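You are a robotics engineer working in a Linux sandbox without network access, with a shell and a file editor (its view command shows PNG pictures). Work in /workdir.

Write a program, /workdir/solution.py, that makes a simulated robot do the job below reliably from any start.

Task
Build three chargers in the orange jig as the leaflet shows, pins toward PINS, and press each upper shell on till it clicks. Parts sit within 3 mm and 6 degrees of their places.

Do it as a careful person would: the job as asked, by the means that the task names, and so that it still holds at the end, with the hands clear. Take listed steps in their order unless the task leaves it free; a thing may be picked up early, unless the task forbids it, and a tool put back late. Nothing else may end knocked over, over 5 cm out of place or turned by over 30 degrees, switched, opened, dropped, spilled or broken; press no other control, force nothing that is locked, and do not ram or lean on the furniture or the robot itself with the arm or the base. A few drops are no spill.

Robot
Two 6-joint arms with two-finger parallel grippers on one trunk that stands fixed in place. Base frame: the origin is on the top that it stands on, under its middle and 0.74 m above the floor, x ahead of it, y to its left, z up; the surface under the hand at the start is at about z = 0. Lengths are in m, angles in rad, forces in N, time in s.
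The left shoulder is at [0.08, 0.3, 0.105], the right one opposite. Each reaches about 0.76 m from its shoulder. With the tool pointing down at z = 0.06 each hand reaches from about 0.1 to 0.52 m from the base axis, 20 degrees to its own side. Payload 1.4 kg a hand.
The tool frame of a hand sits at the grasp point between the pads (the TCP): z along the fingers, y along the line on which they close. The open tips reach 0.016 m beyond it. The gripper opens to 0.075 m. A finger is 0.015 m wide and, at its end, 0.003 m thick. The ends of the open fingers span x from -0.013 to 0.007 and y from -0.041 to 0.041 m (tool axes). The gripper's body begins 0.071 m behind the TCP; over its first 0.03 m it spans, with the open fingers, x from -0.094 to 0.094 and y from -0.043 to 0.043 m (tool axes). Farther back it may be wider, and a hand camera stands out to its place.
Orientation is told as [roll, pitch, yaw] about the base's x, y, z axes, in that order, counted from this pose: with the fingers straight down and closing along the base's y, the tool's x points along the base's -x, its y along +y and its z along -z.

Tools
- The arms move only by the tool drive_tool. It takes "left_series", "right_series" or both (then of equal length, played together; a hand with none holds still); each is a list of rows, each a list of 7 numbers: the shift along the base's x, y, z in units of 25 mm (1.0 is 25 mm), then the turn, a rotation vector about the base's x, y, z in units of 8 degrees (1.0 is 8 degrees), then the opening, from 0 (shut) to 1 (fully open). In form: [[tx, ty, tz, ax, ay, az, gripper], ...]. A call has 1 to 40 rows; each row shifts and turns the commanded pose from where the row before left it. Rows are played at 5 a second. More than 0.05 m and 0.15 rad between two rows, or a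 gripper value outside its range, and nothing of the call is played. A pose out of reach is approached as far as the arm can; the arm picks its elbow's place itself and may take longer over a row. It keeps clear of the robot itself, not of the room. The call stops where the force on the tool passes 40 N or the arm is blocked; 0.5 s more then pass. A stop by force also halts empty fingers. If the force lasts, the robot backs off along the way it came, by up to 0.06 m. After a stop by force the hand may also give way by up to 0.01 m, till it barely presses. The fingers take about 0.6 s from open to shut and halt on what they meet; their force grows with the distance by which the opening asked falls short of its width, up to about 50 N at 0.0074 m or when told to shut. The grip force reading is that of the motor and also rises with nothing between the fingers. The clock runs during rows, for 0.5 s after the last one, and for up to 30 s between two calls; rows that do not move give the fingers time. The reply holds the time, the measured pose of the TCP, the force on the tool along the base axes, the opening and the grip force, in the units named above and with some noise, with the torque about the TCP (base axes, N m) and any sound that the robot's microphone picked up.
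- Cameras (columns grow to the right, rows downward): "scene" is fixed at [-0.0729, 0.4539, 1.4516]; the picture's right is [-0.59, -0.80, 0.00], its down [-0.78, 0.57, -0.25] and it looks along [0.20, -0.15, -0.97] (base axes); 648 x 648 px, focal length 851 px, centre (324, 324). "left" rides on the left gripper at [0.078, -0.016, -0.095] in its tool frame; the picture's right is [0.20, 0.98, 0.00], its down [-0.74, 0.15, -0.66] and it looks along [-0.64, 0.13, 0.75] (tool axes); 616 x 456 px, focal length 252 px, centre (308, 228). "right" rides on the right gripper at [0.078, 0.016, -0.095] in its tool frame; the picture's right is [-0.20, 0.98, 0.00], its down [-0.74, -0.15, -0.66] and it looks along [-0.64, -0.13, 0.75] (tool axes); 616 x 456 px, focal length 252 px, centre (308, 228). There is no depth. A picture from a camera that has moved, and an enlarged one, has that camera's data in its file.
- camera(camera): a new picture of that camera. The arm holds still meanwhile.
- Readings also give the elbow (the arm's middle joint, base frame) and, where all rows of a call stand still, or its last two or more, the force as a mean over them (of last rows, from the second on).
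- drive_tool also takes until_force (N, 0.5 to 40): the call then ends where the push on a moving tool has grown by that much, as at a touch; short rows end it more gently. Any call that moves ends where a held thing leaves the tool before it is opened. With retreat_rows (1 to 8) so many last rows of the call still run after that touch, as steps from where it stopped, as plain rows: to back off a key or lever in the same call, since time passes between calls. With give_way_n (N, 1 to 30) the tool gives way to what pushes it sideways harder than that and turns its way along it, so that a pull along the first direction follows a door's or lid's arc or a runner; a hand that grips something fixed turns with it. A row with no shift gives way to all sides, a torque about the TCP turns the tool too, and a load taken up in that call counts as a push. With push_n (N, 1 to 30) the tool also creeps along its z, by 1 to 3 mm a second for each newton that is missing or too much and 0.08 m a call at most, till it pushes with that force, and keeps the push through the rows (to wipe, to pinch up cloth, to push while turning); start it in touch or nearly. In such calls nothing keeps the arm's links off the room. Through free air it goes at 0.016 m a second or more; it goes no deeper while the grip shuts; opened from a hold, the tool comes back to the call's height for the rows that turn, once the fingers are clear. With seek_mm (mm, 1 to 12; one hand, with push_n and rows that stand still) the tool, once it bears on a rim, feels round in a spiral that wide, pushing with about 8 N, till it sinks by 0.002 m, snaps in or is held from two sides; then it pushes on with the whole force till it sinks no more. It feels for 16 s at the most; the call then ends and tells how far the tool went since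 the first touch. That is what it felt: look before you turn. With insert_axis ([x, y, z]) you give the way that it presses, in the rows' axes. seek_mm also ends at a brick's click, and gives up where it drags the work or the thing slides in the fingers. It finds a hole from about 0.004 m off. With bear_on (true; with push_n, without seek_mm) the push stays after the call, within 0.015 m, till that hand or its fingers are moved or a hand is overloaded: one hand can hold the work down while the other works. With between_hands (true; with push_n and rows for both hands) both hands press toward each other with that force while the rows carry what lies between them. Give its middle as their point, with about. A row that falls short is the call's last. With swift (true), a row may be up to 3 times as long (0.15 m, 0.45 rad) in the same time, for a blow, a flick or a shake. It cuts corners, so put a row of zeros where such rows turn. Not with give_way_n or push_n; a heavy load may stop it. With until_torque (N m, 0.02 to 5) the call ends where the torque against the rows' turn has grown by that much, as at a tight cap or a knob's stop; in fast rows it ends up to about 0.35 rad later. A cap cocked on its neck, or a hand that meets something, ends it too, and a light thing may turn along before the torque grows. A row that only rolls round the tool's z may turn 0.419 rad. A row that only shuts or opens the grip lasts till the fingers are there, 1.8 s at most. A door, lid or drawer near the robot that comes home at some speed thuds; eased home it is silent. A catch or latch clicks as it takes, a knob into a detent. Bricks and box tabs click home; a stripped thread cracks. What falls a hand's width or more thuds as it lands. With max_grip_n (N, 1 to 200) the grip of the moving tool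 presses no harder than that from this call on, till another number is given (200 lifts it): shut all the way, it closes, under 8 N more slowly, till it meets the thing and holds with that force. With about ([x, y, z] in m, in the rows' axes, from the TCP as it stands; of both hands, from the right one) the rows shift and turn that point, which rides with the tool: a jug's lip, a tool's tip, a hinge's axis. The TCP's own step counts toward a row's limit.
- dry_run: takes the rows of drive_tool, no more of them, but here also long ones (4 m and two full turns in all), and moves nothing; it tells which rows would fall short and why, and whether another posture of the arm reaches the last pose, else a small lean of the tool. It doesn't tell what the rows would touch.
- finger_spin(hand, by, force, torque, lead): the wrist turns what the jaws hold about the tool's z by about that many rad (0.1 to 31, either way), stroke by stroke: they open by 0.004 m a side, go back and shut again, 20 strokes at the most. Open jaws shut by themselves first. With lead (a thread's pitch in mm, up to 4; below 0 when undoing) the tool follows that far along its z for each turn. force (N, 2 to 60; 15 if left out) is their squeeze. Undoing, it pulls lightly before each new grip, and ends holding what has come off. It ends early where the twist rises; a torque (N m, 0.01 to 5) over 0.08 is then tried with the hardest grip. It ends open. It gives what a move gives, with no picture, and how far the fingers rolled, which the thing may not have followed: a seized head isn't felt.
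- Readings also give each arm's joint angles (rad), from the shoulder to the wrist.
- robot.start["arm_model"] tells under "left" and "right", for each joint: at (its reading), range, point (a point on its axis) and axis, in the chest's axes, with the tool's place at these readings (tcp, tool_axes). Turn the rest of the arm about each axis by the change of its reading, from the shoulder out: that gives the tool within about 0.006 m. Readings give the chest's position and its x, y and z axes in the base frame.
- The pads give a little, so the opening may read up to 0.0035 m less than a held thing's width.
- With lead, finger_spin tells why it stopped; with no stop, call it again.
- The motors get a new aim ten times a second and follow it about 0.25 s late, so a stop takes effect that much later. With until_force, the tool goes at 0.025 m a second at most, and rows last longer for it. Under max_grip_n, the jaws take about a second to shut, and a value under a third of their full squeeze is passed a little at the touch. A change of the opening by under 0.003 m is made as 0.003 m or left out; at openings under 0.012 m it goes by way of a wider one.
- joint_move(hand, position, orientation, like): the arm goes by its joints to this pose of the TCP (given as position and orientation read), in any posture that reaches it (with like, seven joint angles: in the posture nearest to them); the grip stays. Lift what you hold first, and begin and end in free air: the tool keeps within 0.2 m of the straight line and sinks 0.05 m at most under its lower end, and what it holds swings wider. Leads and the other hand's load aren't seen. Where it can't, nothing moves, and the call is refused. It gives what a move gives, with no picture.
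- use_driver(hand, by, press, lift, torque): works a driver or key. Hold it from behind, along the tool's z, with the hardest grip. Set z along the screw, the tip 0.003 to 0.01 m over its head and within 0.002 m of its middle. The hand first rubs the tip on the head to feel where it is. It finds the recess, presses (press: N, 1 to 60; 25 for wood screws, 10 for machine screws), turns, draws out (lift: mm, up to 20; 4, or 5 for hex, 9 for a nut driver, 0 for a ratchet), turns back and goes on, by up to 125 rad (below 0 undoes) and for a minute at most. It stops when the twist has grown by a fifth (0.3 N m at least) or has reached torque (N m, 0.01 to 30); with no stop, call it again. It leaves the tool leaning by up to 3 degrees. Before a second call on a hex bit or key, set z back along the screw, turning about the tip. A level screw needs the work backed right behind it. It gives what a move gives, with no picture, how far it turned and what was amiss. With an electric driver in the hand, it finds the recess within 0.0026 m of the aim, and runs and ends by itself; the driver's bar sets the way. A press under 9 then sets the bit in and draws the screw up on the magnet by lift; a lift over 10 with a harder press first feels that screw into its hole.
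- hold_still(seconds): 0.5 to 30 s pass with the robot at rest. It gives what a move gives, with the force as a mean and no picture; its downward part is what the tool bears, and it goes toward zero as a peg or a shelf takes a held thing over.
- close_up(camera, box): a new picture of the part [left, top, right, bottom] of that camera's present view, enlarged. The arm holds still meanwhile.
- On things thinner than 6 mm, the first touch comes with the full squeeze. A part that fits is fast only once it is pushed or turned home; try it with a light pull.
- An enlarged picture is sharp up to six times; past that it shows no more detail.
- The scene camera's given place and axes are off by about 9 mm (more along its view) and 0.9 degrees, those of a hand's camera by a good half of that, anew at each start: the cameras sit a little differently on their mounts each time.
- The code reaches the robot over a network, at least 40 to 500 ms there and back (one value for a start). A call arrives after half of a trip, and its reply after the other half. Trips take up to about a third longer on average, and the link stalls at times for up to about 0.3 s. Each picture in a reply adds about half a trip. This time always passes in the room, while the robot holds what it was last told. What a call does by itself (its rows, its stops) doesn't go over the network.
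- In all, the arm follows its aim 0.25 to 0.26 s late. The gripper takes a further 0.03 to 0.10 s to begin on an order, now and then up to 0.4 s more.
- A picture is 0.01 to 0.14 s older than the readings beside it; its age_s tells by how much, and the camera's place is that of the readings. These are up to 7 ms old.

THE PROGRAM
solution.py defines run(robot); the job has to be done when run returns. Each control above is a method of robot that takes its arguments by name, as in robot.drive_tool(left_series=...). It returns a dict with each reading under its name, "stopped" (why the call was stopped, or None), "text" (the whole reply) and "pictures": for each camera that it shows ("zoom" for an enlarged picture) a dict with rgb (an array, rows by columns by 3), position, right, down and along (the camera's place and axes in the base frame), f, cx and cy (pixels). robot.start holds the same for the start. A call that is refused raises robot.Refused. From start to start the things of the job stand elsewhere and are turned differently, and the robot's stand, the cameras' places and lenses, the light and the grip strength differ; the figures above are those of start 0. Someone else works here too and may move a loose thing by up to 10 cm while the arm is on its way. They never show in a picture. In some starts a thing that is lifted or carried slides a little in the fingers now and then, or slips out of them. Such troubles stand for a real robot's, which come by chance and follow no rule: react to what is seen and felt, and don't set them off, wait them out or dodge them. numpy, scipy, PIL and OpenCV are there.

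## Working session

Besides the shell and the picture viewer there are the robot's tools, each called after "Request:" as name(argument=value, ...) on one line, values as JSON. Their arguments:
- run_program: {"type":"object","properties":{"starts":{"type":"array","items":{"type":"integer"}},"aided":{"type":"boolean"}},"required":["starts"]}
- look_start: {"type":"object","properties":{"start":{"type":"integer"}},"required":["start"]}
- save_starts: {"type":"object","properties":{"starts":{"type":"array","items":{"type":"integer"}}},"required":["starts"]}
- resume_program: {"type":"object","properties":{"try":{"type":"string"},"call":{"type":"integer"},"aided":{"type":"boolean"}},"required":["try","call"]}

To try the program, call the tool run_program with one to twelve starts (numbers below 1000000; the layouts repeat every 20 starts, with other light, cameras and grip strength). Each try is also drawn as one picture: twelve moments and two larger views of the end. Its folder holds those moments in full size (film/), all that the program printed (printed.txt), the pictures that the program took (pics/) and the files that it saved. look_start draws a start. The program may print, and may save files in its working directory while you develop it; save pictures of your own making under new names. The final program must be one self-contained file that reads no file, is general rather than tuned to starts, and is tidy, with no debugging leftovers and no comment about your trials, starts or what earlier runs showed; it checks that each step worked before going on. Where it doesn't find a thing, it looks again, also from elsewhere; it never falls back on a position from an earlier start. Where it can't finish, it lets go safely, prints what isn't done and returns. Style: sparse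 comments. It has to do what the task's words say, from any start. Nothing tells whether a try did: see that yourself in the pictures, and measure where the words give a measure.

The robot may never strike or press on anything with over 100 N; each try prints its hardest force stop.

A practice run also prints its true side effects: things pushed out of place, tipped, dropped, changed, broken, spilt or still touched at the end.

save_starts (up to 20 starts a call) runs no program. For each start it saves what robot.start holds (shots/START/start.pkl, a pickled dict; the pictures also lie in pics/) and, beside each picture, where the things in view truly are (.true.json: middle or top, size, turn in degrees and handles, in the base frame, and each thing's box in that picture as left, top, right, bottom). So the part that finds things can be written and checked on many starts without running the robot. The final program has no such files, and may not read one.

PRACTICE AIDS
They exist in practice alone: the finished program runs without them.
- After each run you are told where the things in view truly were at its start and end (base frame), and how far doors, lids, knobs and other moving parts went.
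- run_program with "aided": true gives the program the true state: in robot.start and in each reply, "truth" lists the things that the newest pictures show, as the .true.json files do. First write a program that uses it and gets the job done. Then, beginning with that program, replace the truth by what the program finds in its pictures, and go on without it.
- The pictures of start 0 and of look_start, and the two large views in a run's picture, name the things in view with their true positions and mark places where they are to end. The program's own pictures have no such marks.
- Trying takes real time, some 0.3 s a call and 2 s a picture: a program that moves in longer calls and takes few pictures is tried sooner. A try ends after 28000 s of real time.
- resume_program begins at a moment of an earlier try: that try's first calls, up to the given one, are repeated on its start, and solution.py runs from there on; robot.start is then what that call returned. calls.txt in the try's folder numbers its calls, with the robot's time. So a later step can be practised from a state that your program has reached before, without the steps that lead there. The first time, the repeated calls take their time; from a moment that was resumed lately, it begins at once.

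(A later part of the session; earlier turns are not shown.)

```bash
cd /workdir && cat src/e_job.py
```

```text
# ---------------------------------------------------------------- the job

# How far a pose may be off in each of its six ways.
RESTING = (8, 8, 2.5, 0.012, 0.012, 0.1)
ASTRAY = (8, 8, 5, 0.02, 0.02, 0.1)
PLACED = (1, 1, 1, 0.015, 0.015, 0.02)
FIRM = (1, 0.5, 1, 0.006, 0.015, 0.008)
SLID = (3, 0.5, 3, 0.012, 0.05, 0.012)
ALL_ROUND = np.arange(12) * np.pi / 6
TIPS = flat(0, 0, FINGERTIP)


def hold(kind, turn, lean):
    """The tool's pose in the frame of a part that it grips."""
    tips = flat(*kind.tips, turn) @ pose((0, 0, 5 * abs(np.sin(lean))), (0, -lean, 0))
    return tips @ TIPS @ FINGERS_DOWN


def level(T, height):
    return flat(T[0, 3], T[1, 3], height, yaw_of(T))


def corners(thing, margin=0):
    return np.vstack([put(thing.at, thing.shape.pts) + d for d in box((-margin, margin), (-margin, margin), [0])])


def covers(thing, at):
    return (np.abs(put(inv(thing.at), at[:3, 3]) - thing.shape.centre)[:2] < thing.shape.size[:2] / 2 + 3).all()


def jig_guesses(view):
    """Where a jig-sized patch of orange shows, likeliest first."""
    x, y = np.meshgrid(np.arange(0, 640, 4.0), np.arange(-700, 700, 4.0), indexing="ij")
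    rgb, seen = view.colours(np.dstack([x, y, np.full_like(x, JIG_TOP)]))
    orange = (rgb[..., 0] > 1.4 * rgb[..., 1]) & (rgb[..., 0] > 1.6 * rgb[..., 2]) & (rgb[..., 0] > 40)
    votes = (seen * (1.0 * orange - greenish(rgb))).astype(np.float32)
    u, v = np.meshgrid(span(144, 4), span(144, 4), indexing="ij")
    yaws = span(np.pi / 2, 0.035)
    plates = [(abs(u * np.cos(a) + v * np.sin(a)) < 76) & (abs(v * np.cos(a) - u * np.sin(a)) < 118) for a in yaws]
    sums = np.array([cv2.filter2D(votes, -1, plate.astype(np.float32)) for plate in plates])
    sums[:, (x < 150) | (x > 480)] = 0
    for _ in range(2):
        k, i, j = np.unravel_index(sums.argmax(), sums.shape)
        if sums[k, i, j] > 600:
            yield flat(x[i, j], y[i, j], JIG_TOP, yaws[k])
        sums[:, np.hypot(x - x[i, j], y - y[i, j]) < 250] = 0


class Station:
    def __init__(self, robot):
        self.robot = robot
        self.arms = [Arm(robot, "left"), Arm(robot, "right")]
        self.active = None
        self.jig = None
        self.places = []
        self.loose = []
        self.bays = [{} for _ in BAYS]
        self.closed = set()

    def parts(self):
        return self.loose + [part for bay in self.bays for part in bay.values()]

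    def lacking(self, kind):
        return sum(part.kind is kind for part in self.parts()) < len(BAYS)

    def seat(self, kind, bay):
        shell = self.bays[bay].get(LOWER)
        return (shell.at if shell else self.jig.at @ flat(0, BAYS[bay], 0)) @ pose(kind.seat)

    # -- looking

    def lookout(self, arm, x, y, back=60):
        """A pose from which the hand's camera overlooks a place."""
        bearing = arm.bearing(flat(x, y, 0))
        radius = np.clip(np.hypot(x - arm.base[0], y - arm.base[1]) - back, 185, 360)
        return flat(*arm.base, bearing) @ flat(radius, 0, 135) @ FINGERS_DOWN

    def nearest(self, at):
        return min(self.arms, key=lambda arm: apart(pose(arm.base), at))

    def park(self, arm):
        arm.travel(self.lookout(arm, arm.base[0] + 100, 1.4 * arm.base[1]))

    def use(self, arm):
        if self.active not in (None, arm):
            self.park(self.active)
        self.active = arm
        return arm

    def look(self, arm, focus=None):
        view = arm.picture(focus)
        view.things += [self.jig] * (self.jig is not None) + self.parts()
        self.refresh(arm, view)
        return view

    def refresh(self, arm, view):
        view.things[0].at, view.camera = arm.tool(), arm.tool() @ arm.mount
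        if arm.held:
            arm.held.at = arm.tool() @ arm.grip

    def overlook(self, x, y):
        arm = self.use(self.nearest(flat(x, y, 0)))
        arm.travel(self.lookout(arm, x, y))
        return self.look(arm)

    def calibrate(self, arm):
        for x, y in ((400, 0), (100, 0.4), (300, -0.4), (300, 0.5)):
            arm.travel(self.lookout(arm, arm.base[0] + x, (1 + y) * arm.base[1]))
            if arm.calibrate():
                return self.park(arm)
        raise Trouble("the fingers don't show against the background")

    def first_sight(self, arm, jig, turns):
        """Fits the jig from a hand whose readings are not corrected yet."""
        for back, aside in ((20, 0), (60, 40), (20, -40)):
            self.use(arm).travel(self.lookout(arm, *put(jig.at, (0, aside, 0))[:2], back))
            view = self.look(arm)
            fit, turn = max(((view.sweep(jig, turn), turn) for turn in turns), key=lambda pair: pair[0].evidence)
            if fit.share > 0.6 and fit.count >= 40:
                jig.at = jig.at @ flat(0, 0, 0, turn)
                arm.learn(jig.at, fit)
                return True
        return False

    def find_jig(self):
        views = itertools.chain([View(self.robot.camera(camera="scene")["pictures"]["scene"])],
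                                (self.overlook(300, y) for y in (150, -150, 350, -350, 0)))
        for view in views:
            for at in jig_guesses(view):
                jig, near = Thing(jig_shape(), at), self.nearest(at)
                if self.first_sight(near, jig, (0, np.pi)):
                    self.jig = jig
                    self.first_sight(self.arms[near is self.arms[0]], jig, (0,))
                    self.places = [put(jig.at, (x, y, 0))[:2] for y in (300, -300, 200, -200, 420, -420, 0)
                                   for x in (-50, 90)]
                    return
        raise Trouble("the jig wasn't found")

    def floor_under(self, view, part):
        x, y = part.shape.size[:2] / 2 + 8
        around = [(u * x, v * y, 0) for u, v, _ in box(span(1, 0.25), span(1, 0.25), [0]) if max(abs(u), abs(v)) == 1]
        rgb, seen = view.colours(put(level(part.at, 0), around))
        if covers(self.jig, part.at):
            return JIG_TOP
        return 0 if (greenish(rgb) & seen).sum() > 0.6 * seen.sum() else TRAY_FLOOR

    def facing(self, view, part, fit, slack, heading):
        """Of a fit and its reverse, the one nearer to a heading, unless the other looks clearly more like the part."""
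        fits = [fit, view.fit(part, fit.at @ flat(0, 0, 0, np.pi), slack)]
        fits.sort(key=lambda f: -np.cos(yaw_of(f.at) - heading))
        return fits[int(view.unlikeness(part, fits[0].at) > 1.15 * view.unlikeness(part, fits[1].at))]

    def spot(self, view):
        """Notes the loose parts that a view shows, after a closer look at each."""
        guesses = []
        for kind in filter(self.lacking, STEPS):
            for at in view.patches(kind):
                if apart(at, self.jig.at) < 560 and not any(covers(other, at) for other in self.parts()):
                    part = Thing(kind.shape, at, kind)
                    fit = view.search(part, at, ASTRAY, 10, ALL_ROUND)
                    part.at = fit.at
                    if fit.share > 0.65 and view.unlikeness(part, fit.at) < 1.5 * kind.unlike:
                        guesses.append((fit.evidence, part))
        tried = []
        for _, part in sorted(guesses, key=lambda guess: -guess[0]):
            rivals = self.parts() + [other for other in tried if other.kind is part.kind]
            if self.lacking(part.kind) and not any(covers(other, part.at) for other in rivals):
                tried.append(part)
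                view = self.look(self.active, corners(part, 10))
                fit = view.search(part, part.at, ASTRAY, 8, ALL_ROUND)
                fit = self.facing(view, part, fit, ASTRAY, yaw_of(self.jig.at))
                if fit.share > 0.7 and fit.count >= 20 and view.unlikeness(part, fit.at) < part.kind.unlike:
                    part.at = fit.at
                    part.at = level(fit.at, self.floor_under(view, part))
                    self.loose.append(part)

    def stock(self, kind, near=None):
        """The loose parts of a kind; looks about, first near a place, while some are unknown."""
        if near is not None:
            self.spot(self.overlook(*near[:2, 3]))
            self.places.sort(key=lambda place: np.linalg.norm(place - near[:2, 3]))
        for _ in self.places:
            if not self.lacking(kind):
                break
            self.places = self.places[1:] + self.places[:1]
            self.spot(self.overlook(*self.places[-1]))
        return [part for part in self.loose if part.kind is kind]

    def sight_jig(self, arm, view):
        fit = view.fit(self.jig, self.jig.at, (4, 4, 4, 0.015, 0.015, 0.015), (10, 5, 2))
        if fit.share < 0.7:
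            fit = max(fit, view.search(self.jig, self.jig.at, (5, 5, 5, 0.02, 0.02, 0.02), 12), key=lambda f: f.share)
        if fit.share < 0.6:
            fit = max(fit, view.sweep(self.jig), key=lambda f: f.evidence)
        if fit.share < 0.5:
            raise Trouble("the jig doesn't show where it was")
        arm.learn(self.jig.at, fit)
        self.refresh(arm, view)

    def sight_held(self, arm, view):
        """Checks how the part sits in the fingers, and follows it if it has slid."""
        part = arm.held
        if not arm.holds():
            raise Trouble(f"the {part.kind.name} slipped out")
        fit = view.fit(part, part.at, FIRM, (4, 2))
        if fit.share < 0.72:
            about = pose(part.kind.tips)
            shifts = [pose(s) @ about for s in box(span(9, 1.5), [0], span(9, 1.5))]
            groups = [np.array([part.at @ s @ pose(turn=(0, tilt, 0)) @ inv(about) for s in shifts])
                      for tilt in span(0.5, 0.08)]
            other = view.best_fit(part, groups, SLID, blur=3)
            fit = other if other.share > fit.share + 0.1 else fit
        moved = np.ptp([view.project(put(at, part.shape.pts)) for at in (part.at, fit.at)], axis=0).max()
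        if fit.share > 0.45 and moved > 0.5 * view.scale(part.at):
            part.at, arm.grip = fit.at, inv(arm.tool()) @ fit.at

    def sight_bay(self, arm, bay, part):
        """Looks at a bay and at the part that the hand holds or has let go there."""
        centre = self.jig.at @ flat(0, BAYS[bay], 0)
        view = self.look(arm, np.vstack([put(centre, box((-62, 62), (-30, 30), (0, 16))), corners(part)]))
        self.sight_jig(arm, view)
        if arm.held:
            self.sight_held(arm, view)
        shell = self.bays[bay].get(LOWER)
        if shell and part.kind is not UPPER:
            shell.at = view.fit(shell, centre, (0.3, 0.3, 0.05, 0.001, 0.001, 0.003), (3, 2)).at
        return view

    def sight_loose(self, arm, part):
        view = self.look(arm, corners(part, 15))
        fit = self.facing(view, part, view.search(part, part.at, RESTING, 14), RESTING, yaw_of(part.at))
        if fit.share < 0.6 or view.unlikeness(part, fit.at) > 1.4 * part.kind.unlike:
            raise Trouble(f"the {part.kind.name} isn't where it was")
        if np.cos(yaw_of(fit.at) - yaw_of(part.at)) < 0:
            part.at = level(fit.at, part.at[2, 3])
            raise Replan
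        arm.learn(level(fit.at, part.at[2, 3]), fit, slice(2, 3))
        part.at = level(arm.tool() @ arm.mount @ inv(view.camera) @ fit.at, part.at[2, 3])

    # -- planning

    def ways(self, kind, at, leans):
        """The arms and holds with which a part at a pose can be reached, the most upright first."""
        for lean, turn in itertools.product(leans, (0, np.pi)):
            for arm in sorted(self.arms, key=lambda a: apart(pose(a.base), at)):
                if apart(pose(arm.base), at) < 540 + 250 * lean and arm.reaches(at @ hold(kind, turn, lean)):
                    yield arm, hold(kind, turn, lean), lean

    def direct(self, kind, at, goal):
        return next((way for way in self.ways(kind, at, (0, 0.17, -0.17)) if way[0].reaches(goal @ way[1])), None)

    def next_move(self, kind, parts, bays):
        plans = [[self.direct(kind, part.at, self.seat(kind, bay)) for bay in bays] for part in parts]
        cost = np.array([[(1000 * abs(plan[2]) if plan else 2000) + (apart(part.at, self.seat(kind, bay)) / 100) ** 2
                          for plan, bay in zip(row, bays)] for row, part in zip(plans, parts)])
        i, j = min(zip(*linear_sum_assignment(cost)), key=lambda pair: cost[pair])
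        return parts[i], bays[j], plans[i][j]

    def stopover(self, part, goal):
        """An arm, a hold and a bare place on the table from which the part can then be taken to its goal."""
        kind = part.kind
        ways = list(self.ways(kind, part.at, (0, 0.17, -0.17, 0.3, -0.3, 0.42)))
        length, breadth = kind.shape.size[:2] / 2 + (12, 18)
        room = box(np.linspace(-length, max(length, 37), 14), np.linspace(-breadth, breadth, 9), [0])
        for x, y in ((170, 0), (170, 130), (170, -130), (430, 0), (430, 150), (430, -150)):
            view = self.overlook(x, y)
            spots = [flat(x + u, y + v, 0, yaw) for u, v, yaw in box(span(40, 20), span(80, 20), span(1.6, 0.4))]
            for spot in sorted(spots, key=lambda s: abs(yaw_of(s)) + apart(s, flat(x, y, 0)) / 100):
                rgb, seen = view.colours(put(spot, room))
                if np.hypot(*spot[:2, 3]) > 155 and (greenish(rgb) & seen).all() and self.direct(kind, spot, goal):
                    for arm, grip, _ in ways:
                        if arm.reaches(spot @ grip):
                            return arm, grip, spot
        raise Trouble(f"no way was found to bring the {kind.name} within reach")

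    # -- handling

    def pick(self, arm, part, grip):
        kind = part.kind
        self.use(arm).open(kind.width + (8 if covers(self.jig, part.at) else 16))
        rise = max(kind.shape.size[2], 20) + 12 - kind.tips[2]
        arm.travel(raised(part.at @ grip, rise))
        for _ in range(3):
            self.sight_loose(arm, part)
            miss = arm.miss(raised(part.at @ grip, rise), np.eye(4))
            if np.abs(miss * [1, 1, 1, 50, 50, 80]).max() < 5:
                break
            arm.go(raised(part.at @ grip, rise))
        arm.go(part.at @ grip, 5)
        arm.settle(part.at @ grip, TIPS, (0.6, 0.6, 1.3, 30, 30, 35), tries=5)
        if (np.abs(arm.miss(part.at @ grip, TIPS)[:3]) > (4, 4, 3)).any():
            raise Trouble(f"the fingers didn't get down beside the {kind.name}")
        arm.open(0)
        off = twist(grip @ inv(arm.tool()) @ part.at)
        arm.held, arm.grip = part, inv(grip) @ pose(off[:3] * [1, 0, 1], off[3:] * [0, 1, 0])
        arm.origin = part.at, grip
        if not arm.holds():
            raise Trouble(f"the fingers missed the {kind.name}")
        self.sight_held(arm, self.look(arm, corners(part, 5)))

    def release(self, arm):
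        kind, arm.held = arm.held.kind, None
        arm.open(kind.width + 7)
        arm.go(raised(arm.tool(), 24), 5, free=False)

    def set_down(self, arm, spot, grip):
        part = arm.held
        over = lambda height: raised(spot @ grip, height + spot[2, 3] - (spot @ grip @ arm.grip)[2, 3])
        arm.travel(over(24))
        self.sight_held(arm, self.look(arm, corners(part, 5)))
        arm.go(over(-3), 3, free=False)
        part.at = level(arm.tool() @ arm.grip, spot[2, 3])
        self.release(arm)

    def hand_for(self, arm, bay, offset):
        """The tool's pose that puts the held part at an offset from its seat."""
        return self.seat(arm.held.kind, bay) @ offset @ inv(arm.grip)

    def steer(self, arm, bay, offset):
        """Brings the held part to an offset from its seat, correcting and looking in turn."""
        kind = arm.held.kind
        if np.linalg.norm(twist(arm.grip @ arm.origin[1])[3:]) > 0.25:
            raise Trouble(f"the {kind.name} has tilted in the fingers")
        if abs(arm.miss(self.hand_for(arm, bay, offset), arm.grip)[2]) > 4:
            arm.go(self.hand_for(arm, bay, offset), 4)
        for _ in range(4):
            arm.settle(self.hand_for(arm, bay, offset), arm.grip, kind.weights)
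            if arm.miss(self.hand_for(arm, bay, offset), arm.grip)[2] < -5:
                raise Trouble(f"something is in the {kind.name}'s way")
            self.sight_bay(arm, bay, arm.held)
            if np.linalg.norm(arm.miss(self.hand_for(arm, bay, offset), arm.grip) * kind.weights) < 1.3:
                break

    def hood(self, arm, bay):
        """Gets the upper shell over the blocks: one corner goes down wide of them, is drawn in, and the rest follows."""
        side = np.sign(put(inv(self.seat(UPPER, bay)), arm.base)[1])
        tilt, wide, snug = np.array([-0.09 * side, -0.055, 0]), (-2.2, 2.2 * side), (0.9, -side)
        hand = lambda xy, height, share=1: self.hand_for(arm, bay, pose((*xy, height), share * tilt))
        for _ in range(4):
            self.steer(arm, bay, pose((*wide, 17.3), tilt))
            arm.nudge(hand(wide, 12.3), arm.grip, UPPER.weights)
            arm.settle(hand(snug, 12.3), arm.grip, UPPER.weights, tries=3, free=False)
            arm.nudge(hand(snug, 11.3, 0.6), arm.grip, UPPER.weights, free=False)
            arm.nudge(hand(snug, 9.8, 0.2), arm.grip, UPPER.weights, free=False)
            arm.nudge(hand(snug, 7.8, 0), arm.grip, UPPER.weights, free=False)
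            self.sight_bay(arm, bay, arm.held)
            if self.offset(arm.held, bay)[2] < 10.3:
                return
        raise Trouble("the upper shell won't go over the blocks")

    def offset(self, part, bay):
        """How far a part's corners are from where they belong, along each axis of its seat."""
        return np.abs(put(inv(self.seat(part.kind, bay)) @ part.at - np.eye(4), part.shape.pts)).max(0)

    def seated(self, arm, view, bay):
        """Whether the held part is so far down in its seat that it may be let go."""
        part, kind = arm.held, arm.held.kind
        seat, height = self.seat(kind, bay), self.offset(part, bay)[2]
        down = height < kind.drop
        # A small part's distance shows poorly in a picture, but here it stands on the rim or in the seat.
        if kind in (PIN, PORT, SHIELD) and (abs(height - kind.entry) < 2.4 or down and kind is SHIELD):
            fit = view.on_level(part, seat[2, 3] + (0 if down else kind.entry - 0.2))
            if fit.share > 0.45:
                part.at, arm.grip = fit.at, inv(arm.tool()) @ fit.at
        x, y, _ = self.offset(part, bay)
        return down and y < 3 and x < (1.6 if kind is SHIELD else 3.5)

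    def insert(self, arm, bay):
        part, kind = arm.held, arm.held.kind
        arm.clicked = False
        arm.travel(self.hand_for(arm, bay, flat(0, 0, kind.entry + (21 if kind is UPPER else 14))))
        self.sight_bay(arm, bay, part)
        if kind is UPPER:
            self.hood(arm, bay)
        for x, y in ((0, 0), (0, 0), (0, 0), (-0.7, 0), (0.7, 0), (0, 0.7), (0, -0.7)):
            self.steer(arm, bay, flat(x, y, kind.entry + 3))
            arm.creep(self.hand_for(arm, bay, flat(x, y, -2.5)), arm.grip, kind.weights)
            if self.seated(arm, self.sight_bay(arm, bay, part), bay):
                break
        else:
            raise Trouble(f"the {kind.name} won't go into its seat")
        self.release(arm)
        self.confirm(arm, bay, part)
        self.loose.remove(part)
        part.at, self.bays[bay][kind] = self.seat(kind, bay), part

    def confirm(self, arm, bay, part):
        """Looks whether a part that was let go in its seat has settled there."""
        view = self.sight_bay(arm, bay, part)
        if part.kind is not SHIELD:
            part.at = self.seat(part.kind, bay)
        fit = view.on_level(part, self.seat(part.kind, bay)[2, 3])
        if fit.share < 0.6:
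            other = view.search(part, part.at, ASTRAY, 12)
            fit = other if other.share > 0.75 else fit
        part.at = fit.at
        if fit.share > 0.6 and (self.offset(part, bay) > (3, 3, part.kind.drop + 0.8)).any():
            raise Trouble(f"the {part.kind.name} isn't seated")

    def close(self, arm, bay, grip):
        for x in (0, 0, 25, -25):
            over = self.seat(UPPER, bay) @ flat(x, 0, UPPER.shape.size[2] + 6 - UPPER.tips[2]) @ grip
            arm.open(0)
            arm.go(over, 4)
            arm.settle(over, TIPS, (0.5, 0.5, 0.3, 20, 20, 5), tries=3)
            arm.press((12, 20, 25, 30))
            if arm.clicked:
                return self.closed.add(bay)

    def recover(self, arm):
        """Puts back a part that is still in the fingers, and tells whether that worked."""
        arm.sag = arm.sag_aloft
        try:
            if arm.holds():
                self.set_down(arm, *arm.origin)
                return True
        except Trouble as trouble:
            print(trouble)
        arm.held = None
        arm.open(min(75, max(arm.width + 8, arm.opening)))
        return False

    def fill(self, kind):
        near = None
        for _ in range(10):
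            bays = [k for k, bay in enumerate(self.bays) if kind not in bay]
            parts = self.stock(kind, near) if bays else []
            if not parts:
                break
            part, bay, plan = self.next_move(kind, parts, bays)
            near = None
            try:
                if plan:
                    self.pick(plan[0], part, plan[1])
                    self.insert(plan[0], bay)
                    if kind is UPPER:
                        self.close(plan[0], bay, plan[1])
                else:
                    arm, grip, spot = self.stopover(part, self.seat(kind, bay))
                    self.pick(arm, part, grip)
                    self.set_down(arm, spot, grip)
            except Replan:
                continue
            except Trouble as trouble:
                print(f"{trouble}; trying again")
                if not self.recover(self.active) and part in self.loose:
                    near = self.active.tool()
                    self.loose.remove(part)
        if any(kind not in bay for bay in self.bays):
            raise Trouble(f"not every {kind.name} is in its place")

    def build(self):
        for arm in self.arms:
            self.calibrate(arm)
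        self.find_jig()
        for kind in STEPS:
            self.fill(kind)

    def finish(self):
        for arm in self.arms:
            try:
                self.recover(arm)
                self.park(arm)
            except Trouble as trouble:
                print(trouble)
        for k, bay in enumerate(self.bays):
            missing = [kind.name for kind in STEPS if kind not in bay] + ["click"] * (k not in self.closed)
            print(f"charger {k + 1}:", "not done, it lacks its " + ", ".join(missing) if missing else "done")


def run(robot):
    station = Station(robot)
    try:
        station.build()
    except Trouble as trouble:
        print(trouble)
    station.finish()
```

```bash
cd /workdir && cat dbg.py ov.py crop.py build.sh ed.py; ls runs/024_start24 runs/024_start24/film; grep -n "" runs/024_start24/log.txt | tail -80
```

```text
# ---- development hooks
import pickle as _pk, time as _time, sys as _sys, traceback as _tb
np.set_printoptions(precision=2, suppress=True, linewidth=200)
_LOG = open("log.txt", "w"); _T0 = _time.time(); _REC = dict(calls=[], fits=[]); _N = [0]
def _log(*a): print(f"{_N[0]:4d} {_time.time()-_T0:6.0f}", *a, file=_LOG, flush=True)
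_K = np.array([1, 1, 1, 1e3, 1e3, 1e3])
def _f(v): return " ".join(f"{x:.1f}" if i < 3 else f"{x:.0f}" for i, x in enumerate(np.asarray(v) * _K))
class _Robot:
    def __init__(s, r):
        s.r, s.start, s.Refused = r, r.start, r.Refused
        _REC["start"] = {k: v for k, v in r.start.items()}
    def __getattr__(s, name):
        def call(**kw):
            rep = getattr(s.r, name)(**kw); _N[0] += 1
            rec = dict(rep); rec["pictures"] = {k: {a: b for a, b in p.items() if a != "rgb"} for k, p in rep.get("pictures", {}).items()}
            _REC["calls"].append((name, kw, rec))
            for p in rep.get("pictures", {}).values(): p["n"] = _N[0]
            ex = [l for l in rep["text"].split("\n") if l and not l.startswith(("left_", "right_", "chest", "time_s")) and "joints allow" not in l]
            if ex and name not in ("camera", "close_up", "dry_run"): _log("  TEXT", ex, rep["stopped"])
            return rep
        return call
def _wrap(cls, name, after=None, before=None):
    f = getattr(cls, name)
    def g(self, *a, **k):
        if before: before(self, *a, **k)
        r = f(self, *a, **k)
        if after: after(self, r, *a, **k)
        return r
    setattr(cls, name, g)
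def _name(t): return t.kind.name if t.kind else "jig" if len(t.shape.solids) > 20 else "fingers"
_depth = [0]
def _vinit(s, r, raw, *a, **k): s.n = raw.get("n", 0)
_wrap(View, "__init__", _vinit)
def _rec(s, thing, fit, how):
    _REC["fits"].append(dict(n=s.n, name=_name(thing), at=fit.at, was=thing.at, share=fit.share, count=fit.count, camera=s.camera, how=how,
        things=[(_name(t), t.at) for t in s.things if t is not thing], width=2 * (s.things[0].shape.pts[:, 1].max() - 28) if s.things else 0))
    _log(f"    {how} #{s.n} {_name(thing)} {fit.share:.2f}/{fit.count} at {fit.at[:3,3]} d {_f(twist(inv(thing.at) @ fit.at))}")
def _b(s, *a, **k): _depth[0] += 1
def _a(s, r, thing, *a, **k):
    _depth[0] -= 1
    if s.f > 300 or r.share > 0.65 or not thing.kind: _rec(s, thing, r, "best")
_wrap(View, "best_fit", _a, _b)
_wrap(View, "fit", lambda s, r, thing, *a, **k: _depth[0] or _rec(s, thing, r, "fit"))
_wrap(Station, "hand_for", lambda s, r, arm, bay, off: setattr(arm, "_seat", s.seat(arm.held.kind, bay)))
def _rf(s, r, q, joints=True, via=(), free=True):
    if s.held and hasattr(s, "_seat") and apart(s._seat, s.held.at) < 20:
        return _log(f"   {s.name[0]} move{len(via)} {''.join(str(int(j)) for j in np.ones(6)*joints)} OFF {_f(twist(inv(s._seat) @ s.held.at))} miss {_f(shift_between(s.read, s.chain.forward(q)[0]))} F {s.reply[s.name+'_force']}")
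    _log(f"   {s.name[0]} move{len(via)} {''.join(str(int(j)) for j in np.ones(6)*joints)} at {s.tool()[:3,3].round(1)} miss {_f(shift_between(s.read, s.chain.forward(q)[0]))} | dq {((q-s.q)*1e3).round()} sag {(s.sag*1e3).round()} F {s.reply[s.name+'_force']} w {s.width:.1f}")
_wrap(Arm, "reach_for", _rf)
_wrap(Arm, "open", lambda s, r, o: _log(f"   {s.name[0]} open {o} -> {s.width:.1f} {s.reply[s.name+'_gripper_force']}"))
_wrap(Arm, "calibrate", lambda s, r: _log("mount", _f(twist(s.mount))))
for _m in ("pick", "insert", "set_down", "release", "stock", "stopover", "find_jig", "close", "recover", "hood", "confirm", "hunt"):
    if hasattr(Station, _m):
        _wrap(Station, _m, before=lambda s, *a, _m=_m, **k: _log(_m.upper(), *[getattr(x, "name", None) or (_name(x) + str(x.at[:3, 3]) if isinstance(x, Thing) else x if isinstance(x, int) else "") for x in a]))
_wrap(Station, "sight_bay", lambda s, r, arm, bay, part: _log(f"  bay {bay} {part.kind.name} off {_f(twist(inv(s.seat(part.kind, bay)) @ part.at))}" + (f" grip {_f(twist(inv(hold(part.kind, 0, 0)  ) @ inv(arm.grip)))}" if arm.held else "")))
_wrap(Station, "seated", lambda s, r, arm, view, bay: _log(f"  SEATED {r} {_f(twist(inv(s.seat(arm.held.kind, bay)) @ arm.held.at))}"))
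_wrap(View, "unlikeness", lambda s, r, thing, at: s.f > 300 and _log(f"      unlike #{s.n} {thing.kind.name} {r:.2f} yaw {yaw_of(at):.2f}"))
_wrap(Station, "confirm", lambda s, r, arm, bay, part: _log(f"  CONFIRMED {_f(twist(inv(s.seat(part.kind, bay)) @ part.at))}"))
_wrap(Station, "spot", lambda s, r, view, *a: _log("SPOT", [(p.kind.name[:3], *p.at[:3, 3].round().astype(int).tolist()) for p in s.loose]))
_wrap(Arm, "press", lambda s, r, f: _log("PRESSED", s.clicked, s.tool()[:3, 3]))
_run = run
_print = print
def print(*a, **k):
    if "file" not in k: _log("PRINT", *a)
    _print(*a, **k)
def run(robot):
    try: _run(_Robot(robot))
    except BaseException: _log(_tb.format_exc()); raise
    finally: _pk.dump(_REC, open("rec.pkl", "wb")); _print(f"real {_time.time()-_T0:.0f} s, cpu {_time.process_time():.0f} s")
"""python ov.py run n [n...] : overlay of the fits of picture n -> tmp/ov.png"""
import sys, pickle, glob, json
from lib import *
from PIL import Image
np.set_printoptions(precision=2, suppress=True, linewidth=200)
KINDS = {k.name: k for k in STEPS}
JIG = jig_shape()
class Run:
    def __init__(s, d):
        s.d = d if d.startswith("runs") else "runs/" + d
        s.rec = pickle.load(open(s.d + "/rec.pkl", "rb"))
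    def raw(s, n):
        name, kw, rep = s.rec["calls"][n - 1]
        (key, p), = rep["pictures"].items()
        k = sum(1 for c in s.rec["calls"][:n - 1] if c[2]["pictures"])
        f = sorted((g for g in glob.glob(f"{s.d}/pics/*.png") if "/000_" not in g), key=lambda g: int(g.split("/")[-1].split("_")[0]))[k]
        return dict(p, rgb=np.array(Image.open(f).convert("RGB")))
    def thing(s, name, at, width):
        if name == "jig": return Thing(JIG, at)
        if name == "fingers": return Thing(finger_shape(width), at)
        return Thing(KINDS[name].shape, at, KINDS[name])
    def fits(s, n): return [f for f in s.rec["fits"] if f["n"] == n]
    def setup(s, f):
        t = s.thing(f["name"], f["was"], f["width"])
        v = View(s.raw(f["n"]), f["camera"], [s.thing(a, b, f["width"]) for a, b in f["things"]] + [t])
        return v, t
def draw(img, v, t, at, k):
    pts, normal, step, edge = v.edges(t, at)
    if not len(pts): return
    uv = v.project(put(at, pts)); off, q = v.hits(uv, normal, step, 3)
    for p, n, o, qq in zip(uv, normal, off, q):
        good = ((qq > 0) & (np.abs(o) < 1.2)).any()
        c = (0, 255, 0) if good else (255, 0, 255) if qq[0] > 0 else (255, 0, 0)
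        a = (p + 0.5) * k - 0.5; tng = np.array([-n[1], n[0]]) * 2
        cv2.line(img, tuple(np.rint((a - tng) * 16).astype(int)), tuple(np.rint((a + tng) * 16).astype(int)), c, 1, cv2.LINE_AA, 4)
if __name__ == "__main__":
    r = Run(sys.argv[1]); outs = []
    ns = [a for a in sys.argv[2:] if not a.startswith("-")]
    k = 2 if len(ns) == 1 else 1.25 if len(ns) <= 4 else 0.8
    for n in map(int, ns):
        img = cv2.resize(r.raw(n)["rgb"], None, fx=k, fy=k, interpolation=cv2.INTER_CUBIC)
        if "-r" not in sys.argv:
            for f in r.fits(n):
                v, t = r.setup(f); draw(img, v, t, f["at"], k)
        cv2.putText(img, str(n), (5, 18), 0, 0.6, (255, 255, 0), 2); outs.append(img)
    cols = 1 if len(outs) == 1 else 2 if len(outs) <= 4 else 3
    h, w = max(o.shape[0] for o in outs), max(o.shape[1] for o in outs)
    M = np.zeros((h * -(-len(outs) // cols), w * cols, 3), np.uint8)
    for i, o in enumerate(outs): M[i // cols * h:i // cols * h + o.shape[0], i % cols * w:i % cols * w + o.shape[1]] = o
    Image.fromarray(M).save("tmp/ov.png")
"""python crop.py run:n[:r] ... : crops round the last-fitted part, with overlay unless :r -> tmp/ov.png"""
from ov import *
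outs = []; S = 500 if len(sys.argv) > 3 else 740
for a in sys.argv[1:]:
    d, n, *flag = a.split(":"); r = Run(d); n = int(n)
    f = [f for f in r.fits(n) if f["name"] != "jig"][-1]; v, t = r.setup(f)
    uv = v.project(put(f["at"], t.shape.pts)); c = (uv.min(0) + uv.max(0)) / 2; h = np.ptp(uv, axis=0).max() / 2 * 1.15 + 12
    k = S / (2 * h); img = cv2.resize(r.raw(n)["rgb"], None, fx=k, fy=k, interpolation=cv2.INTER_CUBIC)
    if not flag: draw(img, v, t, f["at"], k)
    img = cv2.getRectSubPix(img, (S, S), tuple(map(float, c * k)))
    cv2.putText(img, a, (5, 18), 0, 0.5, (255, 255, 0), 1); outs.append(img)
cols = min(3, len(outs)); outs += [outs[0] * 0] * (-len(outs) % cols)
Image.fromarray(np.vstack([np.hstack(outs[i:i + cols]) for i in range(0, len(outs), cols)])).save("tmp/ov.png")
#!/bin/bash
cd /workdir; cat src/[a-e]_*.py > lib.py
if [ "$1" = final ]; then cp lib.py solution.py; else cat lib.py dbg.py $1 > solution.py; fi
python -m pyflakes lib.py 2>/dev/null; python -c "import lib"; wc -l lib.py
B, C, D, J = "src/b_things.py", "src/c_vision.py", "src/d_arm.py", "src/e_job.py"
def sub(path, old, new):
    s = open(path).read()
    assert s.count(old) == 1, (path, old[:60], s.count(old))
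    open(path, "w").write(s.replace(old, new))
def between(path, a, b, new):
    s = open(path).read()
    i = s.index(a); j = s.index(b, i + 1) if b else len(s)
    open(path, "w").write(s[:i] + new + s[j:])
runs/024_start24:
calls.txt
film
film.png
log.txt
pics
printed.txt
rec.pkl
solution.py

runs/024_start24/film:
00_0s.png
01_33s.png
02_98s.png
03_149s.png
04_235s.png
05_334s.png
06_521s.png
07_716s.png
08_890s.png
09_1042s.png
10_1282s.png
11_1446s.png
1854:1067   2254    l open 62.1 -> 62.1 0.1
1855:1068   2261    l move35 111111 at [158.1  42.4  45.8] miss -0.1 -1.3 2.4 -6 -5 -0 | dq [ 3. -6. -4.  2.  1.  3.] sag [-0. -2.  9. -7. -1.  2.] F [0.0, 0.2, 0.9] w 62.1
1856:1069   2262     best #1069 upper shell 0.92/184 at [158.9   39.3    0.07] d 0.8 -1.8 0.1 -3 -0 44
1857:1069   2262     fit #1069 upper shell 0.84/174 at [158.94  39.34  -0.14] d 0.8 -1.8 -0.1 7 -3 -3097
1858:1069   2262       unlike #1069 upper shell 0.13 yaw 0.05
1859:1069   2262       unlike #1069 upper shell 0.16 yaw -3.09
1860:1069   2262       unlike #1069 upper shell 0.13 yaw 0.05
1861:1070   2265    l move7 111111 at [157.9  39.7  20.3] miss 1.0 -0.3 -1.3 3 1 5 | dq [-2.  7. -2. -2.  0.  2.] sag [-1.  1.  8. -8. -1.  2.] F [0.6, 0.9, 1.5] w 62.1
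1862:1071   2266    l move0 100011 at [158.2  39.4  19.5] miss 0.4 0.3 -0.2 1 -3 0 | dq [ 0. -1.  1. -1.  3.  0.] sag [-1.  1.  8. -8. -0.  2.] F [0.7, -0.2, 0.2] w 62.1
1863:1072   2267    l open 0 -> 45.5 29.8
1864:1073   2268     fit #1073 upper shell 0.85/213 at [159.55  39.75   0.42] d 0.7 -0.2 0.4 -11 0 -1
1865:1073   2268 INSERT left 0
1866:1074   2276    l move18 111111 OFF 2.2 2.7 24.7 1 -4 6 miss -2.2 -2.8 1.4 -1 4 -6 F [-0.3, -0.9, 1.4]
1867:1075   2277     fit #1075 jig 0.79/198 at [292.62  40.48  11.52] d 0.6 0.5 -0.5 -3 -1 2
1868:1075   2277     fit #1075 upper shell 0.72/198 at [294.31 120.18  48.15] d -0.0 -0.1 0.1 -5 1 1
1869:1075   2277     best #1075 upper shell 0.72/198 at [294.3  120.15  48.16] d -0.0 -0.1 0.1 -6 1 1
1870:1075   2277   bay 0 upper shell off 1.8 2.1 25.3 1 -4 4 grip 0.3 -0.0 0.1 -11 -25 -1
1871:1075   2277 HOOD left 0
1872:1076   2281    l move8 111111 OFF -2.1 2.6 17.3 -88 -51 6 miss -0.1 -0.3 0.1 -2 -4 -6 F [3.2, -2.5, 0.3]
1873:1077   2282     fit #1077 jig 0.80/203 at [292.85  39.34  12.11] d 0.8 -0.7 0.1 2 -2 -1
1874:1077   2282     fit #1077 upper shell 0.72/206 at [289.85 121.47  39.53] d 0.0 -0.0 0.0 -4 0 1
1875:1077   2282   bay 0 upper shell off -2.8 3.4 16.8 -88 -49 7 grip 0.3 -0.0 0.1 -11 -25 -1
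1876:1078   2284    l move0 000111 OFF -3.3 2.2 16.9 -89 -51 -4 miss 1.1 0.1 0.0 -5 -0 4 F [2.2, -1.1, -0.5]
1877:1079   2285    l move0 100100 OFF -1.7 2.0 16.7 -91 -56 -0 miss -0.4 0.2 0.1 0 2 -2 F [1.2, -1.1, -0.3]
1878:1080   2286     fit #1080 jig 0.82/196 at [291.28  39.33  11.6 ] d -0.7 -0.7 -0.4 2 -1 -2
1879:1080   2286     fit #1080 upper shell 0.77/195 at [291.47 120.64  39.74] d -0.0 -0.1 0.0 -3 0 0
1880:1080   2286   bay 0 upper shell off -1.1 2.6 17.0 -92 -56 2 grip 0.3 -0.0 0.1 -11 -25 -1
1881:1081   2288    l move0 000011 OFF -1.6 1.8 17.1 -95 -54 -7 miss -0.0 0.2 0.0 -2 1 3 F [1.1, 0.2, -0.1]
1882:1082   2289    l move0 000101 OFF -3.0 2.3 17.1 -92 -47 3 miss 0.6 -0.3 0.1 -1 -4 -5 F [-0.6, 0.2, -1.4]
1883:1083   2291    l move0 000101 OFF -1.9 1.3 17.2 -94 -52 -1 miss -0.3 0.8 -0.2 1 2 -1 F [0.1, -0.3, 1.0]
1884:1084   2293    l move0 000011 OFF -1.9 2.1 17.1 -92 -54 -4 miss 0.3 -0.3 0.0 1 0 -0 F [-0.7, 1.4, -1.2]
1885:1085   2294     fit #1085 jig 0.81/197 at [291.48  39.6   11.81] d -0.5 -0.4 -0.2 2 1 -4
1886:1085   2294     fit #1085 upper shell 0.72/198 at [290.93 120.43  39.86] d 0.0 -0.1 0.0 -4 0 0
1887:1085   2294   bay 0 upper shell off -1.6 2.4 17.1 -93 -55 -2 grip 0.3 -0.0 0.1 -11 -25 -1
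1888:1086   2296    l move0 010001 OFF -2.4 2.4 13.4 -90 -43 4 miss -0.1 0.1 -0.3 5 2 1 F [-0.9, 0.4, -0.7]
1889:1087   2298    l move0 110100 OFF 0.9 -2.5 11.0 -97 -54 -4 miss 0.0 1.6 1.1 -1 -1 4 F [-1.1, 1.4, -0.1]
1890:1088   2300    l move0 010111 OFF 0.9 -1.2 11.4 -91 -55 1 miss -0.1 0.1 0.9 0 -4 -2 F [0.9, -0.4, -1.6]
1891:1089   2302    l move0 000001 OFF 0.7 -1.2 11.1 -91 -55 -4 miss 0.2 0.2 0.3 -1 -0 2 F [-2.0, 1.1, -1.0]
1892:1090   2304    l move0 111111 OFF 1.4 -2.2 9.9 -14 -11 -11 miss -0.4 1.7 1.2 -2 -1 7 F [-3.0, 1.9, -0.2]
1893:1091   2307    l move0 010111 OFF 1.5 -1.3 7.5 -5 -8 3 miss -0.6 0.3 0.4 2 2 -4 F [-1.4, 1.7, 0.5]
1894:1092   2308     fit #1092 jig 0.74/231 at [291.33  39.9   11.64] d -0.7 -0.1 -0.4 -0 4 0
1895:1092   2308     fit #1092 upper shell 0.72/195 at [294.54 116.4   30.43] d 0.0 -0.0 0.0 -3 1 0
1896:1092   2308     best #1092 upper shell 0.72/195 at [294.53 116.38  30.44] d 0.0 -0.0 0.0 -4 1 0
1897:1092   2308   bay 0 upper shell off 2.0 -1.7 7.7 -4 -11 1 grip 0.3 -0.0 0.1 -11 -25 -1
1898:1093   2311    l move0 000101 OFF 0.0 -0.1 7.7 1 -2 -6 miss -0.1 -0.1 0.3 0 -1 4 F [-1.0, 0.7, -0.2]
1899:1094   2312     fit #1094 jig 0.67/202 at [291.77  39.95  11.87] d -0.2 -0.1 -0.1 0 0 -2
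1900:1094   2313     best #1094 jig 0.68/203 at [291.77  39.94  11.87] d -0.2 -0.1 -0.1 0 0 -2
1901:1094   2313     fit #1094 upper shell 0.71/200 at [292.52 117.91  30.49] d 0.0 -0.1 0.0 -4 1 1
1902:1094   2313     best #1094 upper shell 0.71/200 at [292.51 117.89  30.5 ] d 0.0 -0.1 0.0 -6 1 1
1903:1094   2313   bay 0 upper shell off -0.0 -0.1 7.7 1 -2 -5 grip 0.3 -0.0 0.1 -11 -25 -1
1904:1095   2316    l move0 010001 OFF -0.2 -0.3 6.2 3 1 2 miss -0.3 0.3 -0.8 2 4 -3 F [-1.6, 0.3, 0.5]
1905:1096   2318    l move0 010101 OFF -0.5 -0.1 2.1 10 12 -4 miss 0.4 -0.1 0.8 -3 -4 2 F [-1.9, 1.8, -0.5]
1906:1097   2320    l move0 010100 OFF 0.2 -0.5 0.5 10 12 -2 miss -0.2 0.1 -0.3 1 2 -2 F [-1.3, 1.3, -0.7]
1907:1098   2322    l move0 010000 OFF 0.1 -0.4 0.2 14 19 -2 miss -0.5 0.3 -2.3 1 1 -0 F [-1.3, 1.7, 1.9]
1908:1099   2323     fit #1099 jig 0.79/241 at [291.9   39.91  11.68] d -0.1 -0.1 -0.3 1 -0 1
1909:1099   2323     fit #1099 upper shell 0.78/180 at [292.58 117.67  23.11] d -0.0 -0.0 0.0 -3 1 1
1910:1099   2323   bay 0 upper shell off 0.0 -0.4 0.3 14 19 -3 grip 0.3 -0.0 0.1 -11 -25 -1
1911:1099   2323   SEATED True 0.0 -0.4 0.3 14 19 -3
1912:1099   2323 RELEASE left
1913:1100   2324    l open 53.1 -> 53.6 0.0
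1914:1101   2327    l move6 111111 at [294.9 116.3  66.8] miss -2.0 1.2 -1.0 1 2 -2 | dq [ 0. -6. 11. -3. -0. -1.] sag [ 3.  1.  7. -7. -3.  3.] F [-0.6, 0.4, -1.5] w 53.6
1915:1101   2327 CONFIRM left 0 upper shell[292.58 117.7   23.07]
1916:1102   2328     fit #1102 jig 0.85/244 at [292.04  40.29  12.49] d 0.0 0.3 0.5 -0 0 1
1917:1102   2328   bay 0 upper shell off 0.0 -0.4 0.3 14 19 -3
1918:1102   2328     fit #1102 upper shell 0.94/194 at [292.48 117.68  22.82] d -0.1 -0.4 0.1 -1 -2 1
1919:1102   2328   CONFIRMED -0.1 -0.4 0.1 -1 -2 1
1920:1102   2328 CLOSE left 0 
1921:1103   2331    l open 0 -> 0.0 39.8
1922:1104   2332    l move3 111111 at [293.4 118.   61.2] miss -0.8 0.1 0.6 -4 -3 -5 | dq [ 1. -7.  6. -3. -2. -4.] sag [ 3. -2.  9. -8. -4.  1.] F [3.2, -2.8, 0.2] w 0.0
1923:1106   2340   TEXT ['heard: snap'] None
1924:1108   2343 PRESSED True [294.87 116.95  68.12]
1925:1108   2343 RECOVER left
1926:1109   2344    l open 8.0 -> 8.0 0.0
1927:1110   2349    l move26 111111 at [178.3 442.9 129.1] miss -0.3 -0.7 6.0 -10 -25 11 | dq [-19. -10. -17.  18. -26.  -6.] sag [-3. -2.  1.  0. -6.  2.] F [2.1, 1.9, 0.5] w 8.0
1928:1110   2349 RECOVER right
1929:1111   2350    r open 60.699999999999996 -> 60.5 0.0
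1930:1112   2351    r move1 111111 at [ 171.4 -430.6  130.2] miss 7.1 -11.5 5.0 -10 16 -6 | dq [ -2.  54. -63.  13.  18.   4.] sag [-40.  10. -25.  40. -22. -26.] F [-1.2, 2.7, -2.6] w 60.5
1931:1112   2351 PRINT charger 1: done
1932:1112   2351 PRINT charger 2: done
1933:1112   2351 PRINT charger 3: done
```

```bash
cd /workdir && grep -n "" runs/024_start24/log.txt | awk -F: '{split($2,a," "); if (a[1]>=1014 && a[1]<=1067) print}' | grep -v "unlike" | cut -c1-230; cat runs/024_start24/printed.txt
```

```text
1784:1014   2099    r move0 110001 OFF 0.8 2.5 6.2 -18 -2 3 miss -0.5 -2.4 1.8 -2 6 0 F [8.9, 9.1, 1.6]
1785:1015   2101     fit #1015 jig 0.86/251 at [291.69  40.58  12.61] d -0.3 0.6 0.6 -0 -3 2
1786:1015   2101     fit #1015 upper shell 0.99/169 at [293.85  41.26  28.5 ] d -0.1 -0.0 0.2 0 12 -1
1787:1015   2101   bay 1 upper shell off 1.3 1.8 5.6 -19 -0 0 grip -4.7 -0.0 -1.3 5 95 1
1788:1016   2103    r move0 001101 OFF -1.6 0.9 2.3 -24 8 8 miss 1.7 -0.8 0.7 -0 -3 -4 F [-1.9, -2.1, 1.7]
1789:1017   2106    r move0 111110 OFF -2.2 0.2 2.7 7 5 -3 miss 1.9 -0.3 -2.4 -7 -6 2 F [3.9, 4.4, 2.8]
1790:1018   2108    r move0 001110 OFF -1.8 1.0 0.6 9 3 -3 miss 1.6 -1.0 -3.1 -5 -8 -0 F [4.6, 4.2, 7.0]
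1791:1019   2110     fit #1019 jig 0.87/233 at [292.38  40.73  11.04] d 0.4 0.7 -1.0 2 -1 -0
1792:1019   2110     fit #1019 upper shell 0.99/174 at [290.15  39.85  24.98] d -0.3 0.0 0.4 -0 29 -1
1793:1019   2110   bay 1 upper shell off -2.5 0.3 2.3 7 31 -3 grip -4.5 -0.0 -1.0 5 66 1
1794:1019   2110   SEATED True -2.5 0.3 2.3 7 31 -3
1795:1019   2110 RELEASE right
1796:1020   2112    r open 53.1 -> 53.6 0.0
1797:1021   2115    r move6 111111 at [298.   41.8  57.9] miss -2.8 -0.8 10.6 5 -7 3 | dq [  4. -21.  -6.  19.   2.   2.] sag [-23. -40.  11.  21. -27. -10.] F [-5.2, -4.9, -1.1] w 53.6
1798:1021   2115 CONFIRM right 1 upper shell[290.15  39.85  24.98]
1799:1022   2116     fit #1022 jig 0.89/242 at [292.51  38.56  12.24] d 0.5 -1.4 0.2 -2 2 -2
1800:1022   2116   bay 1 upper shell off -2.5 0.3 2.3 7 31 -3
1801:1022   2116     fit #1022 upper shell 0.99/190 at [292.16  39.74  22.65] d -0.5 0.2 -0.1 2 0 -2
1802:1022   2116   CONFIRMED -0.5 0.2 -0.1 2 0 -2
1803:1022   2116 CLOSE right 1 
1804:1023   2119    r open 0 -> 45.3 30.1
1805:1024   2125    r move9 111111 at [293.5  41.6  56.1] miss -0.9 -2.1 5.6 3 8 -2 | dq [-4. -9. -6. 17. -8. -2.] sag [-25. -40.   8.  26. -30. -11.] F [4.7, 5.4, 1.9] w 45.3
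1806:1025   2127    r move0 010101 at [293.3  41.4  59. ] miss -0.9 -1.8 2.7 -1 6 5 | dq [-2. -4. -3. 11. -4. -7.] sag [-25. -40.   8.  30. -30. -13.] F [4.5, 4.0, 0.7] w 45.3
1807:1026   2128    r move0 010101 at [293.3  41.1  58.9] miss -1.0 -1.5 2.8 -2 0 10 | dq [ 1. -6. -1.  8.  1. -9.] sag [-25. -40.   8.  33. -30. -16.] F [3.5, 4.1, -0.4] w 45.3
1808:1027   2130    r move0 010101 at [293.   41.   59.5] miss -0.7 -1.4 2.2 -7 6 6 | dq [ -0.   5. -16.  20.  -0.  -6.] sag [-25. -38.   8.  38. -30. -19.] F [3.7, 6.3, 0.8] w 45.3
1809:1030   2145   TEXT ['heard: snap'] None
1810:1034   2155 PRESSED True [292.84  37.26  74.17]
1811:1034   2155 STOCK upper shell 
1812:1034   2155 STOPOVER upper shell[ 239.93 -210.13    4.  ] 
1813:1038   2173    r move38 111111 at [ 164.7 -420.9  132.9] miss 13.9 -20.9 2.6 23 36 -22 | dq [ -23.  133. -106.   14.    8.   -1.] sag [-30. -33.   3.  40. -27. -19.] F [2.3, -1.9, 0.3] w 45.3
1814:1039   2184    l move26 111111 at [149.7  56.9 134.5] miss -0.4 -0.6 0.5 -0 -1 -0 | dq [ 2.  1. -3.  1.  1.  2.] sag [-0. -1. 11. -6. -1.  0.] F [0.1, 2.9, -0.5] w 46.9
1815:1042   2186 PICK right upper shell[ 239.93 -210.13    4.  ] 
1816:1043   2197    l move26 111111 at [177.8 440.7 135.7] miss 0.5 1.4 -0.7 0 -3 5 | dq [-4.  4. -0. -5. -2.  1.] sag [-1.  0. 11. -8. -2.  0.] F [1.1, 0.3, 1.3] w 46.9
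1817:1044   2199    r open 62.1 -> 62.3 0.0
1818:1045   2203    r move17 111111 at [ 230.2 -207.    47.7] miss 9.6 -2.9 4.4 -1 1 -17 | dq [-28.  23. -41.  18.   1. -11.] sag [-35. -28.  -2.  40. -26. -23.] F [0.7, 1.4, 1.3] w 62.3
1819:1046   2204     best #1046 upper shell 0.95/191 at [ 235.92 -209.82    3.45] d -4.0 -0.0 -0.5 -4 1 3
1820:1046   2204     fit #1046 upper shell 0.87/183 at [ 235.97 -209.91    3.28] d -4.0 -0.1 -0.7 2 -15 -3139
1824:1047   2206    r move1 111111 at [ 229.6 -208.6   49.8] miss 6.5 -0.9 2.3 1 8 -16 | dq [-19.  24. -32.  14.  -4.  -2.] sag [-40. -23.  -7.  40. -28. -23.] F [-3.6, -1.5, -0.6] w 62.3
1825:1048   2207     best #1048 upper shell 0.95/186 at [ 236.13 -210.      4.17] d -0.1 -0.4 0.2 -4 1 -0
1826:1048   2207     fit #1048 upper shell 0.87/177 at [ 236.19 -210.08    4.01] d 0.0 -0.4 0.0 -2 14 3141
1830:1049   2209    r move1 111111 at [ 231.5 -209.1   49.2] miss 4.5 -0.9 2.9 -8 7 -12 | dq [ -9.  19. -29.  20.   5.   3.] sag [-40. -17. -13.  40. -26. -23.] F [-3.3, -0.4, -1.0] w 62.3
1831:1050   2210     best #1050 upper shell 0.95/184 at [ 235.99 -210.09    3.75] d -0.0 -0.0 -0.3 -1 1 -1
1832:1050   2210     fit #1050 upper shell 0.87/175 at [ 236.05 -210.16    3.58] d 0.0 -0.1 -0.4 -1 10 3141
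1836:1051   2212    r move6 111111 at [ 231.3 -206.5   21.3] miss 4.8 -3.4 1.8 -5 15 -5 | dq [-22.  23. -28.  21.  -2. -17.] sag [-40. -12. -18.  40. -27. -28.] F [-2.5, 0.2, 6.5] w 62.3
1837:1052   2214    r move0 110101 at [ 237.3 -206.1   26.4] miss -2.0 -4.4 -3.4 -17 42 -15 | dq [-16.  35. -14.  24.  -1.  -0.] sag [-40.  -7. -18.  40. -27. -28.] F [0.7, 1.5, -0.3] w 62.3
1838:1053   2216    r move0 111100 at [ 235.8 -206.9   21.2] miss 0.3 -2.9 1.8 -2 5 -12 | dq [-13.  -2.  -5.  13.  -0.  -1.] sag [-40.  -7. -20.  40. -27. -28.] F [-2.2, -0.7, 1.1] w 62.3
1839:1054   2217    r move0 110100 at [ 236.4 -206.5   26.9] miss -0.5 -3.5 -3.8 -13 31 -13 | dq [-14.  31. -10.  12.  -1.  -1.] sag [-40.  -2. -20.  40. -27. -28.] F [1.7, 2.4, 0.0] w 62.3
1840:1055   2218    r move0 110011 at [ 235.  -206.8   21.8] miss 1.2 -3.2 1.2 -2 8 -15 | dq [-17.   4.  -8.  12.  -2.  -2.] sag [-40.  -1. -20.  40. -28. -29.] F [-0.6, 0.1, 4.6] w 62.3
1841:1056   2219    r move0 110101 at [ 234.1 -207.    25.3] miss 1.4 -3.3 -2.3 -6 19 -7 | dq [-17.  23. -10.   7.  -3. -10.] sag [-40.   5. -20.  40. -28. -32.] F [1.6, 1.2, 0.0] w 62.3
1842:1057   2222    r open 0 -> 45.8 29.5
1843:1058   2223     fit #1058 upper shell 0.95/222 at [ 235.36 -203.2     4.31] d -1.0 -0.1 0.4 -16 -2 -13
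1844:1058   2223 SET_DOWN right  
1845:1059   2234    r move27 111111 at [151.6  39.4  27.6] miss -1.7 0.5 14.4 46 1 -33 | dq [ -5. -57.  26. -10. -19.  28.] sag [-40.  -1. -14.  37. -33. -27.] F [0.3, -0.4, 0.4] w 45.8
1846:1060   2235     fit #1060 upper shell 0.95/219 at [154.8   38.38   9.3 ] d -0.0 -0.1 -0.0 -4 1 -0
1847:1061   2240    r move8 111111 at [154.8  41.3  20.5] miss -4.8 -1.3 -5.4 9 3 -22 | dq [  6. -14.  44. -37.  -6.  28.] sag [-40.  -1. -14.  37. -33. -27.] F [0.0, 1.6, 3.1] w 45.5
1848:1061   2240 RELEASE right
1849:1062   2242    r open 53.1 -> 52.7 0.1
1850:1063   2244    r move6 111111 at [167.   49.3  46.9] miss -7.3 -4.8 -2.9 5 5 -9 | dq [  9. -29.  57. -29.  -7.  18.] sag [-40.  -1. -14.  37. -33. -27.] F [0.0, -0.3, -1.4] w 52.7
1851:1063   2244 STOCK upper shell 
1852:1064   2245 PICK left upper shell[158.08  41.08   0.  ] 
1853:1066   2253    r move42 111111 at [ 169.7 -426.6  131.8] miss 8.9 -15.3 3.6 5 30 -11 | dq [-11.  89. -80.  17.  17.  -1.] sag [-40.   5. -20.  40. -28. -27.] F [2.4, -1.7, 0.9] w 52.7
1854:1067   2254    l open 62.1 -> 62.1 0.1
the port block won't go into its seat; trying again
the port block isn't where it was; trying again
the fingers didn't get down beside the upper shell; trying again
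charger 1: done
charger 2: done
charger 3: done
real 2351 s, cpu 79 s
```

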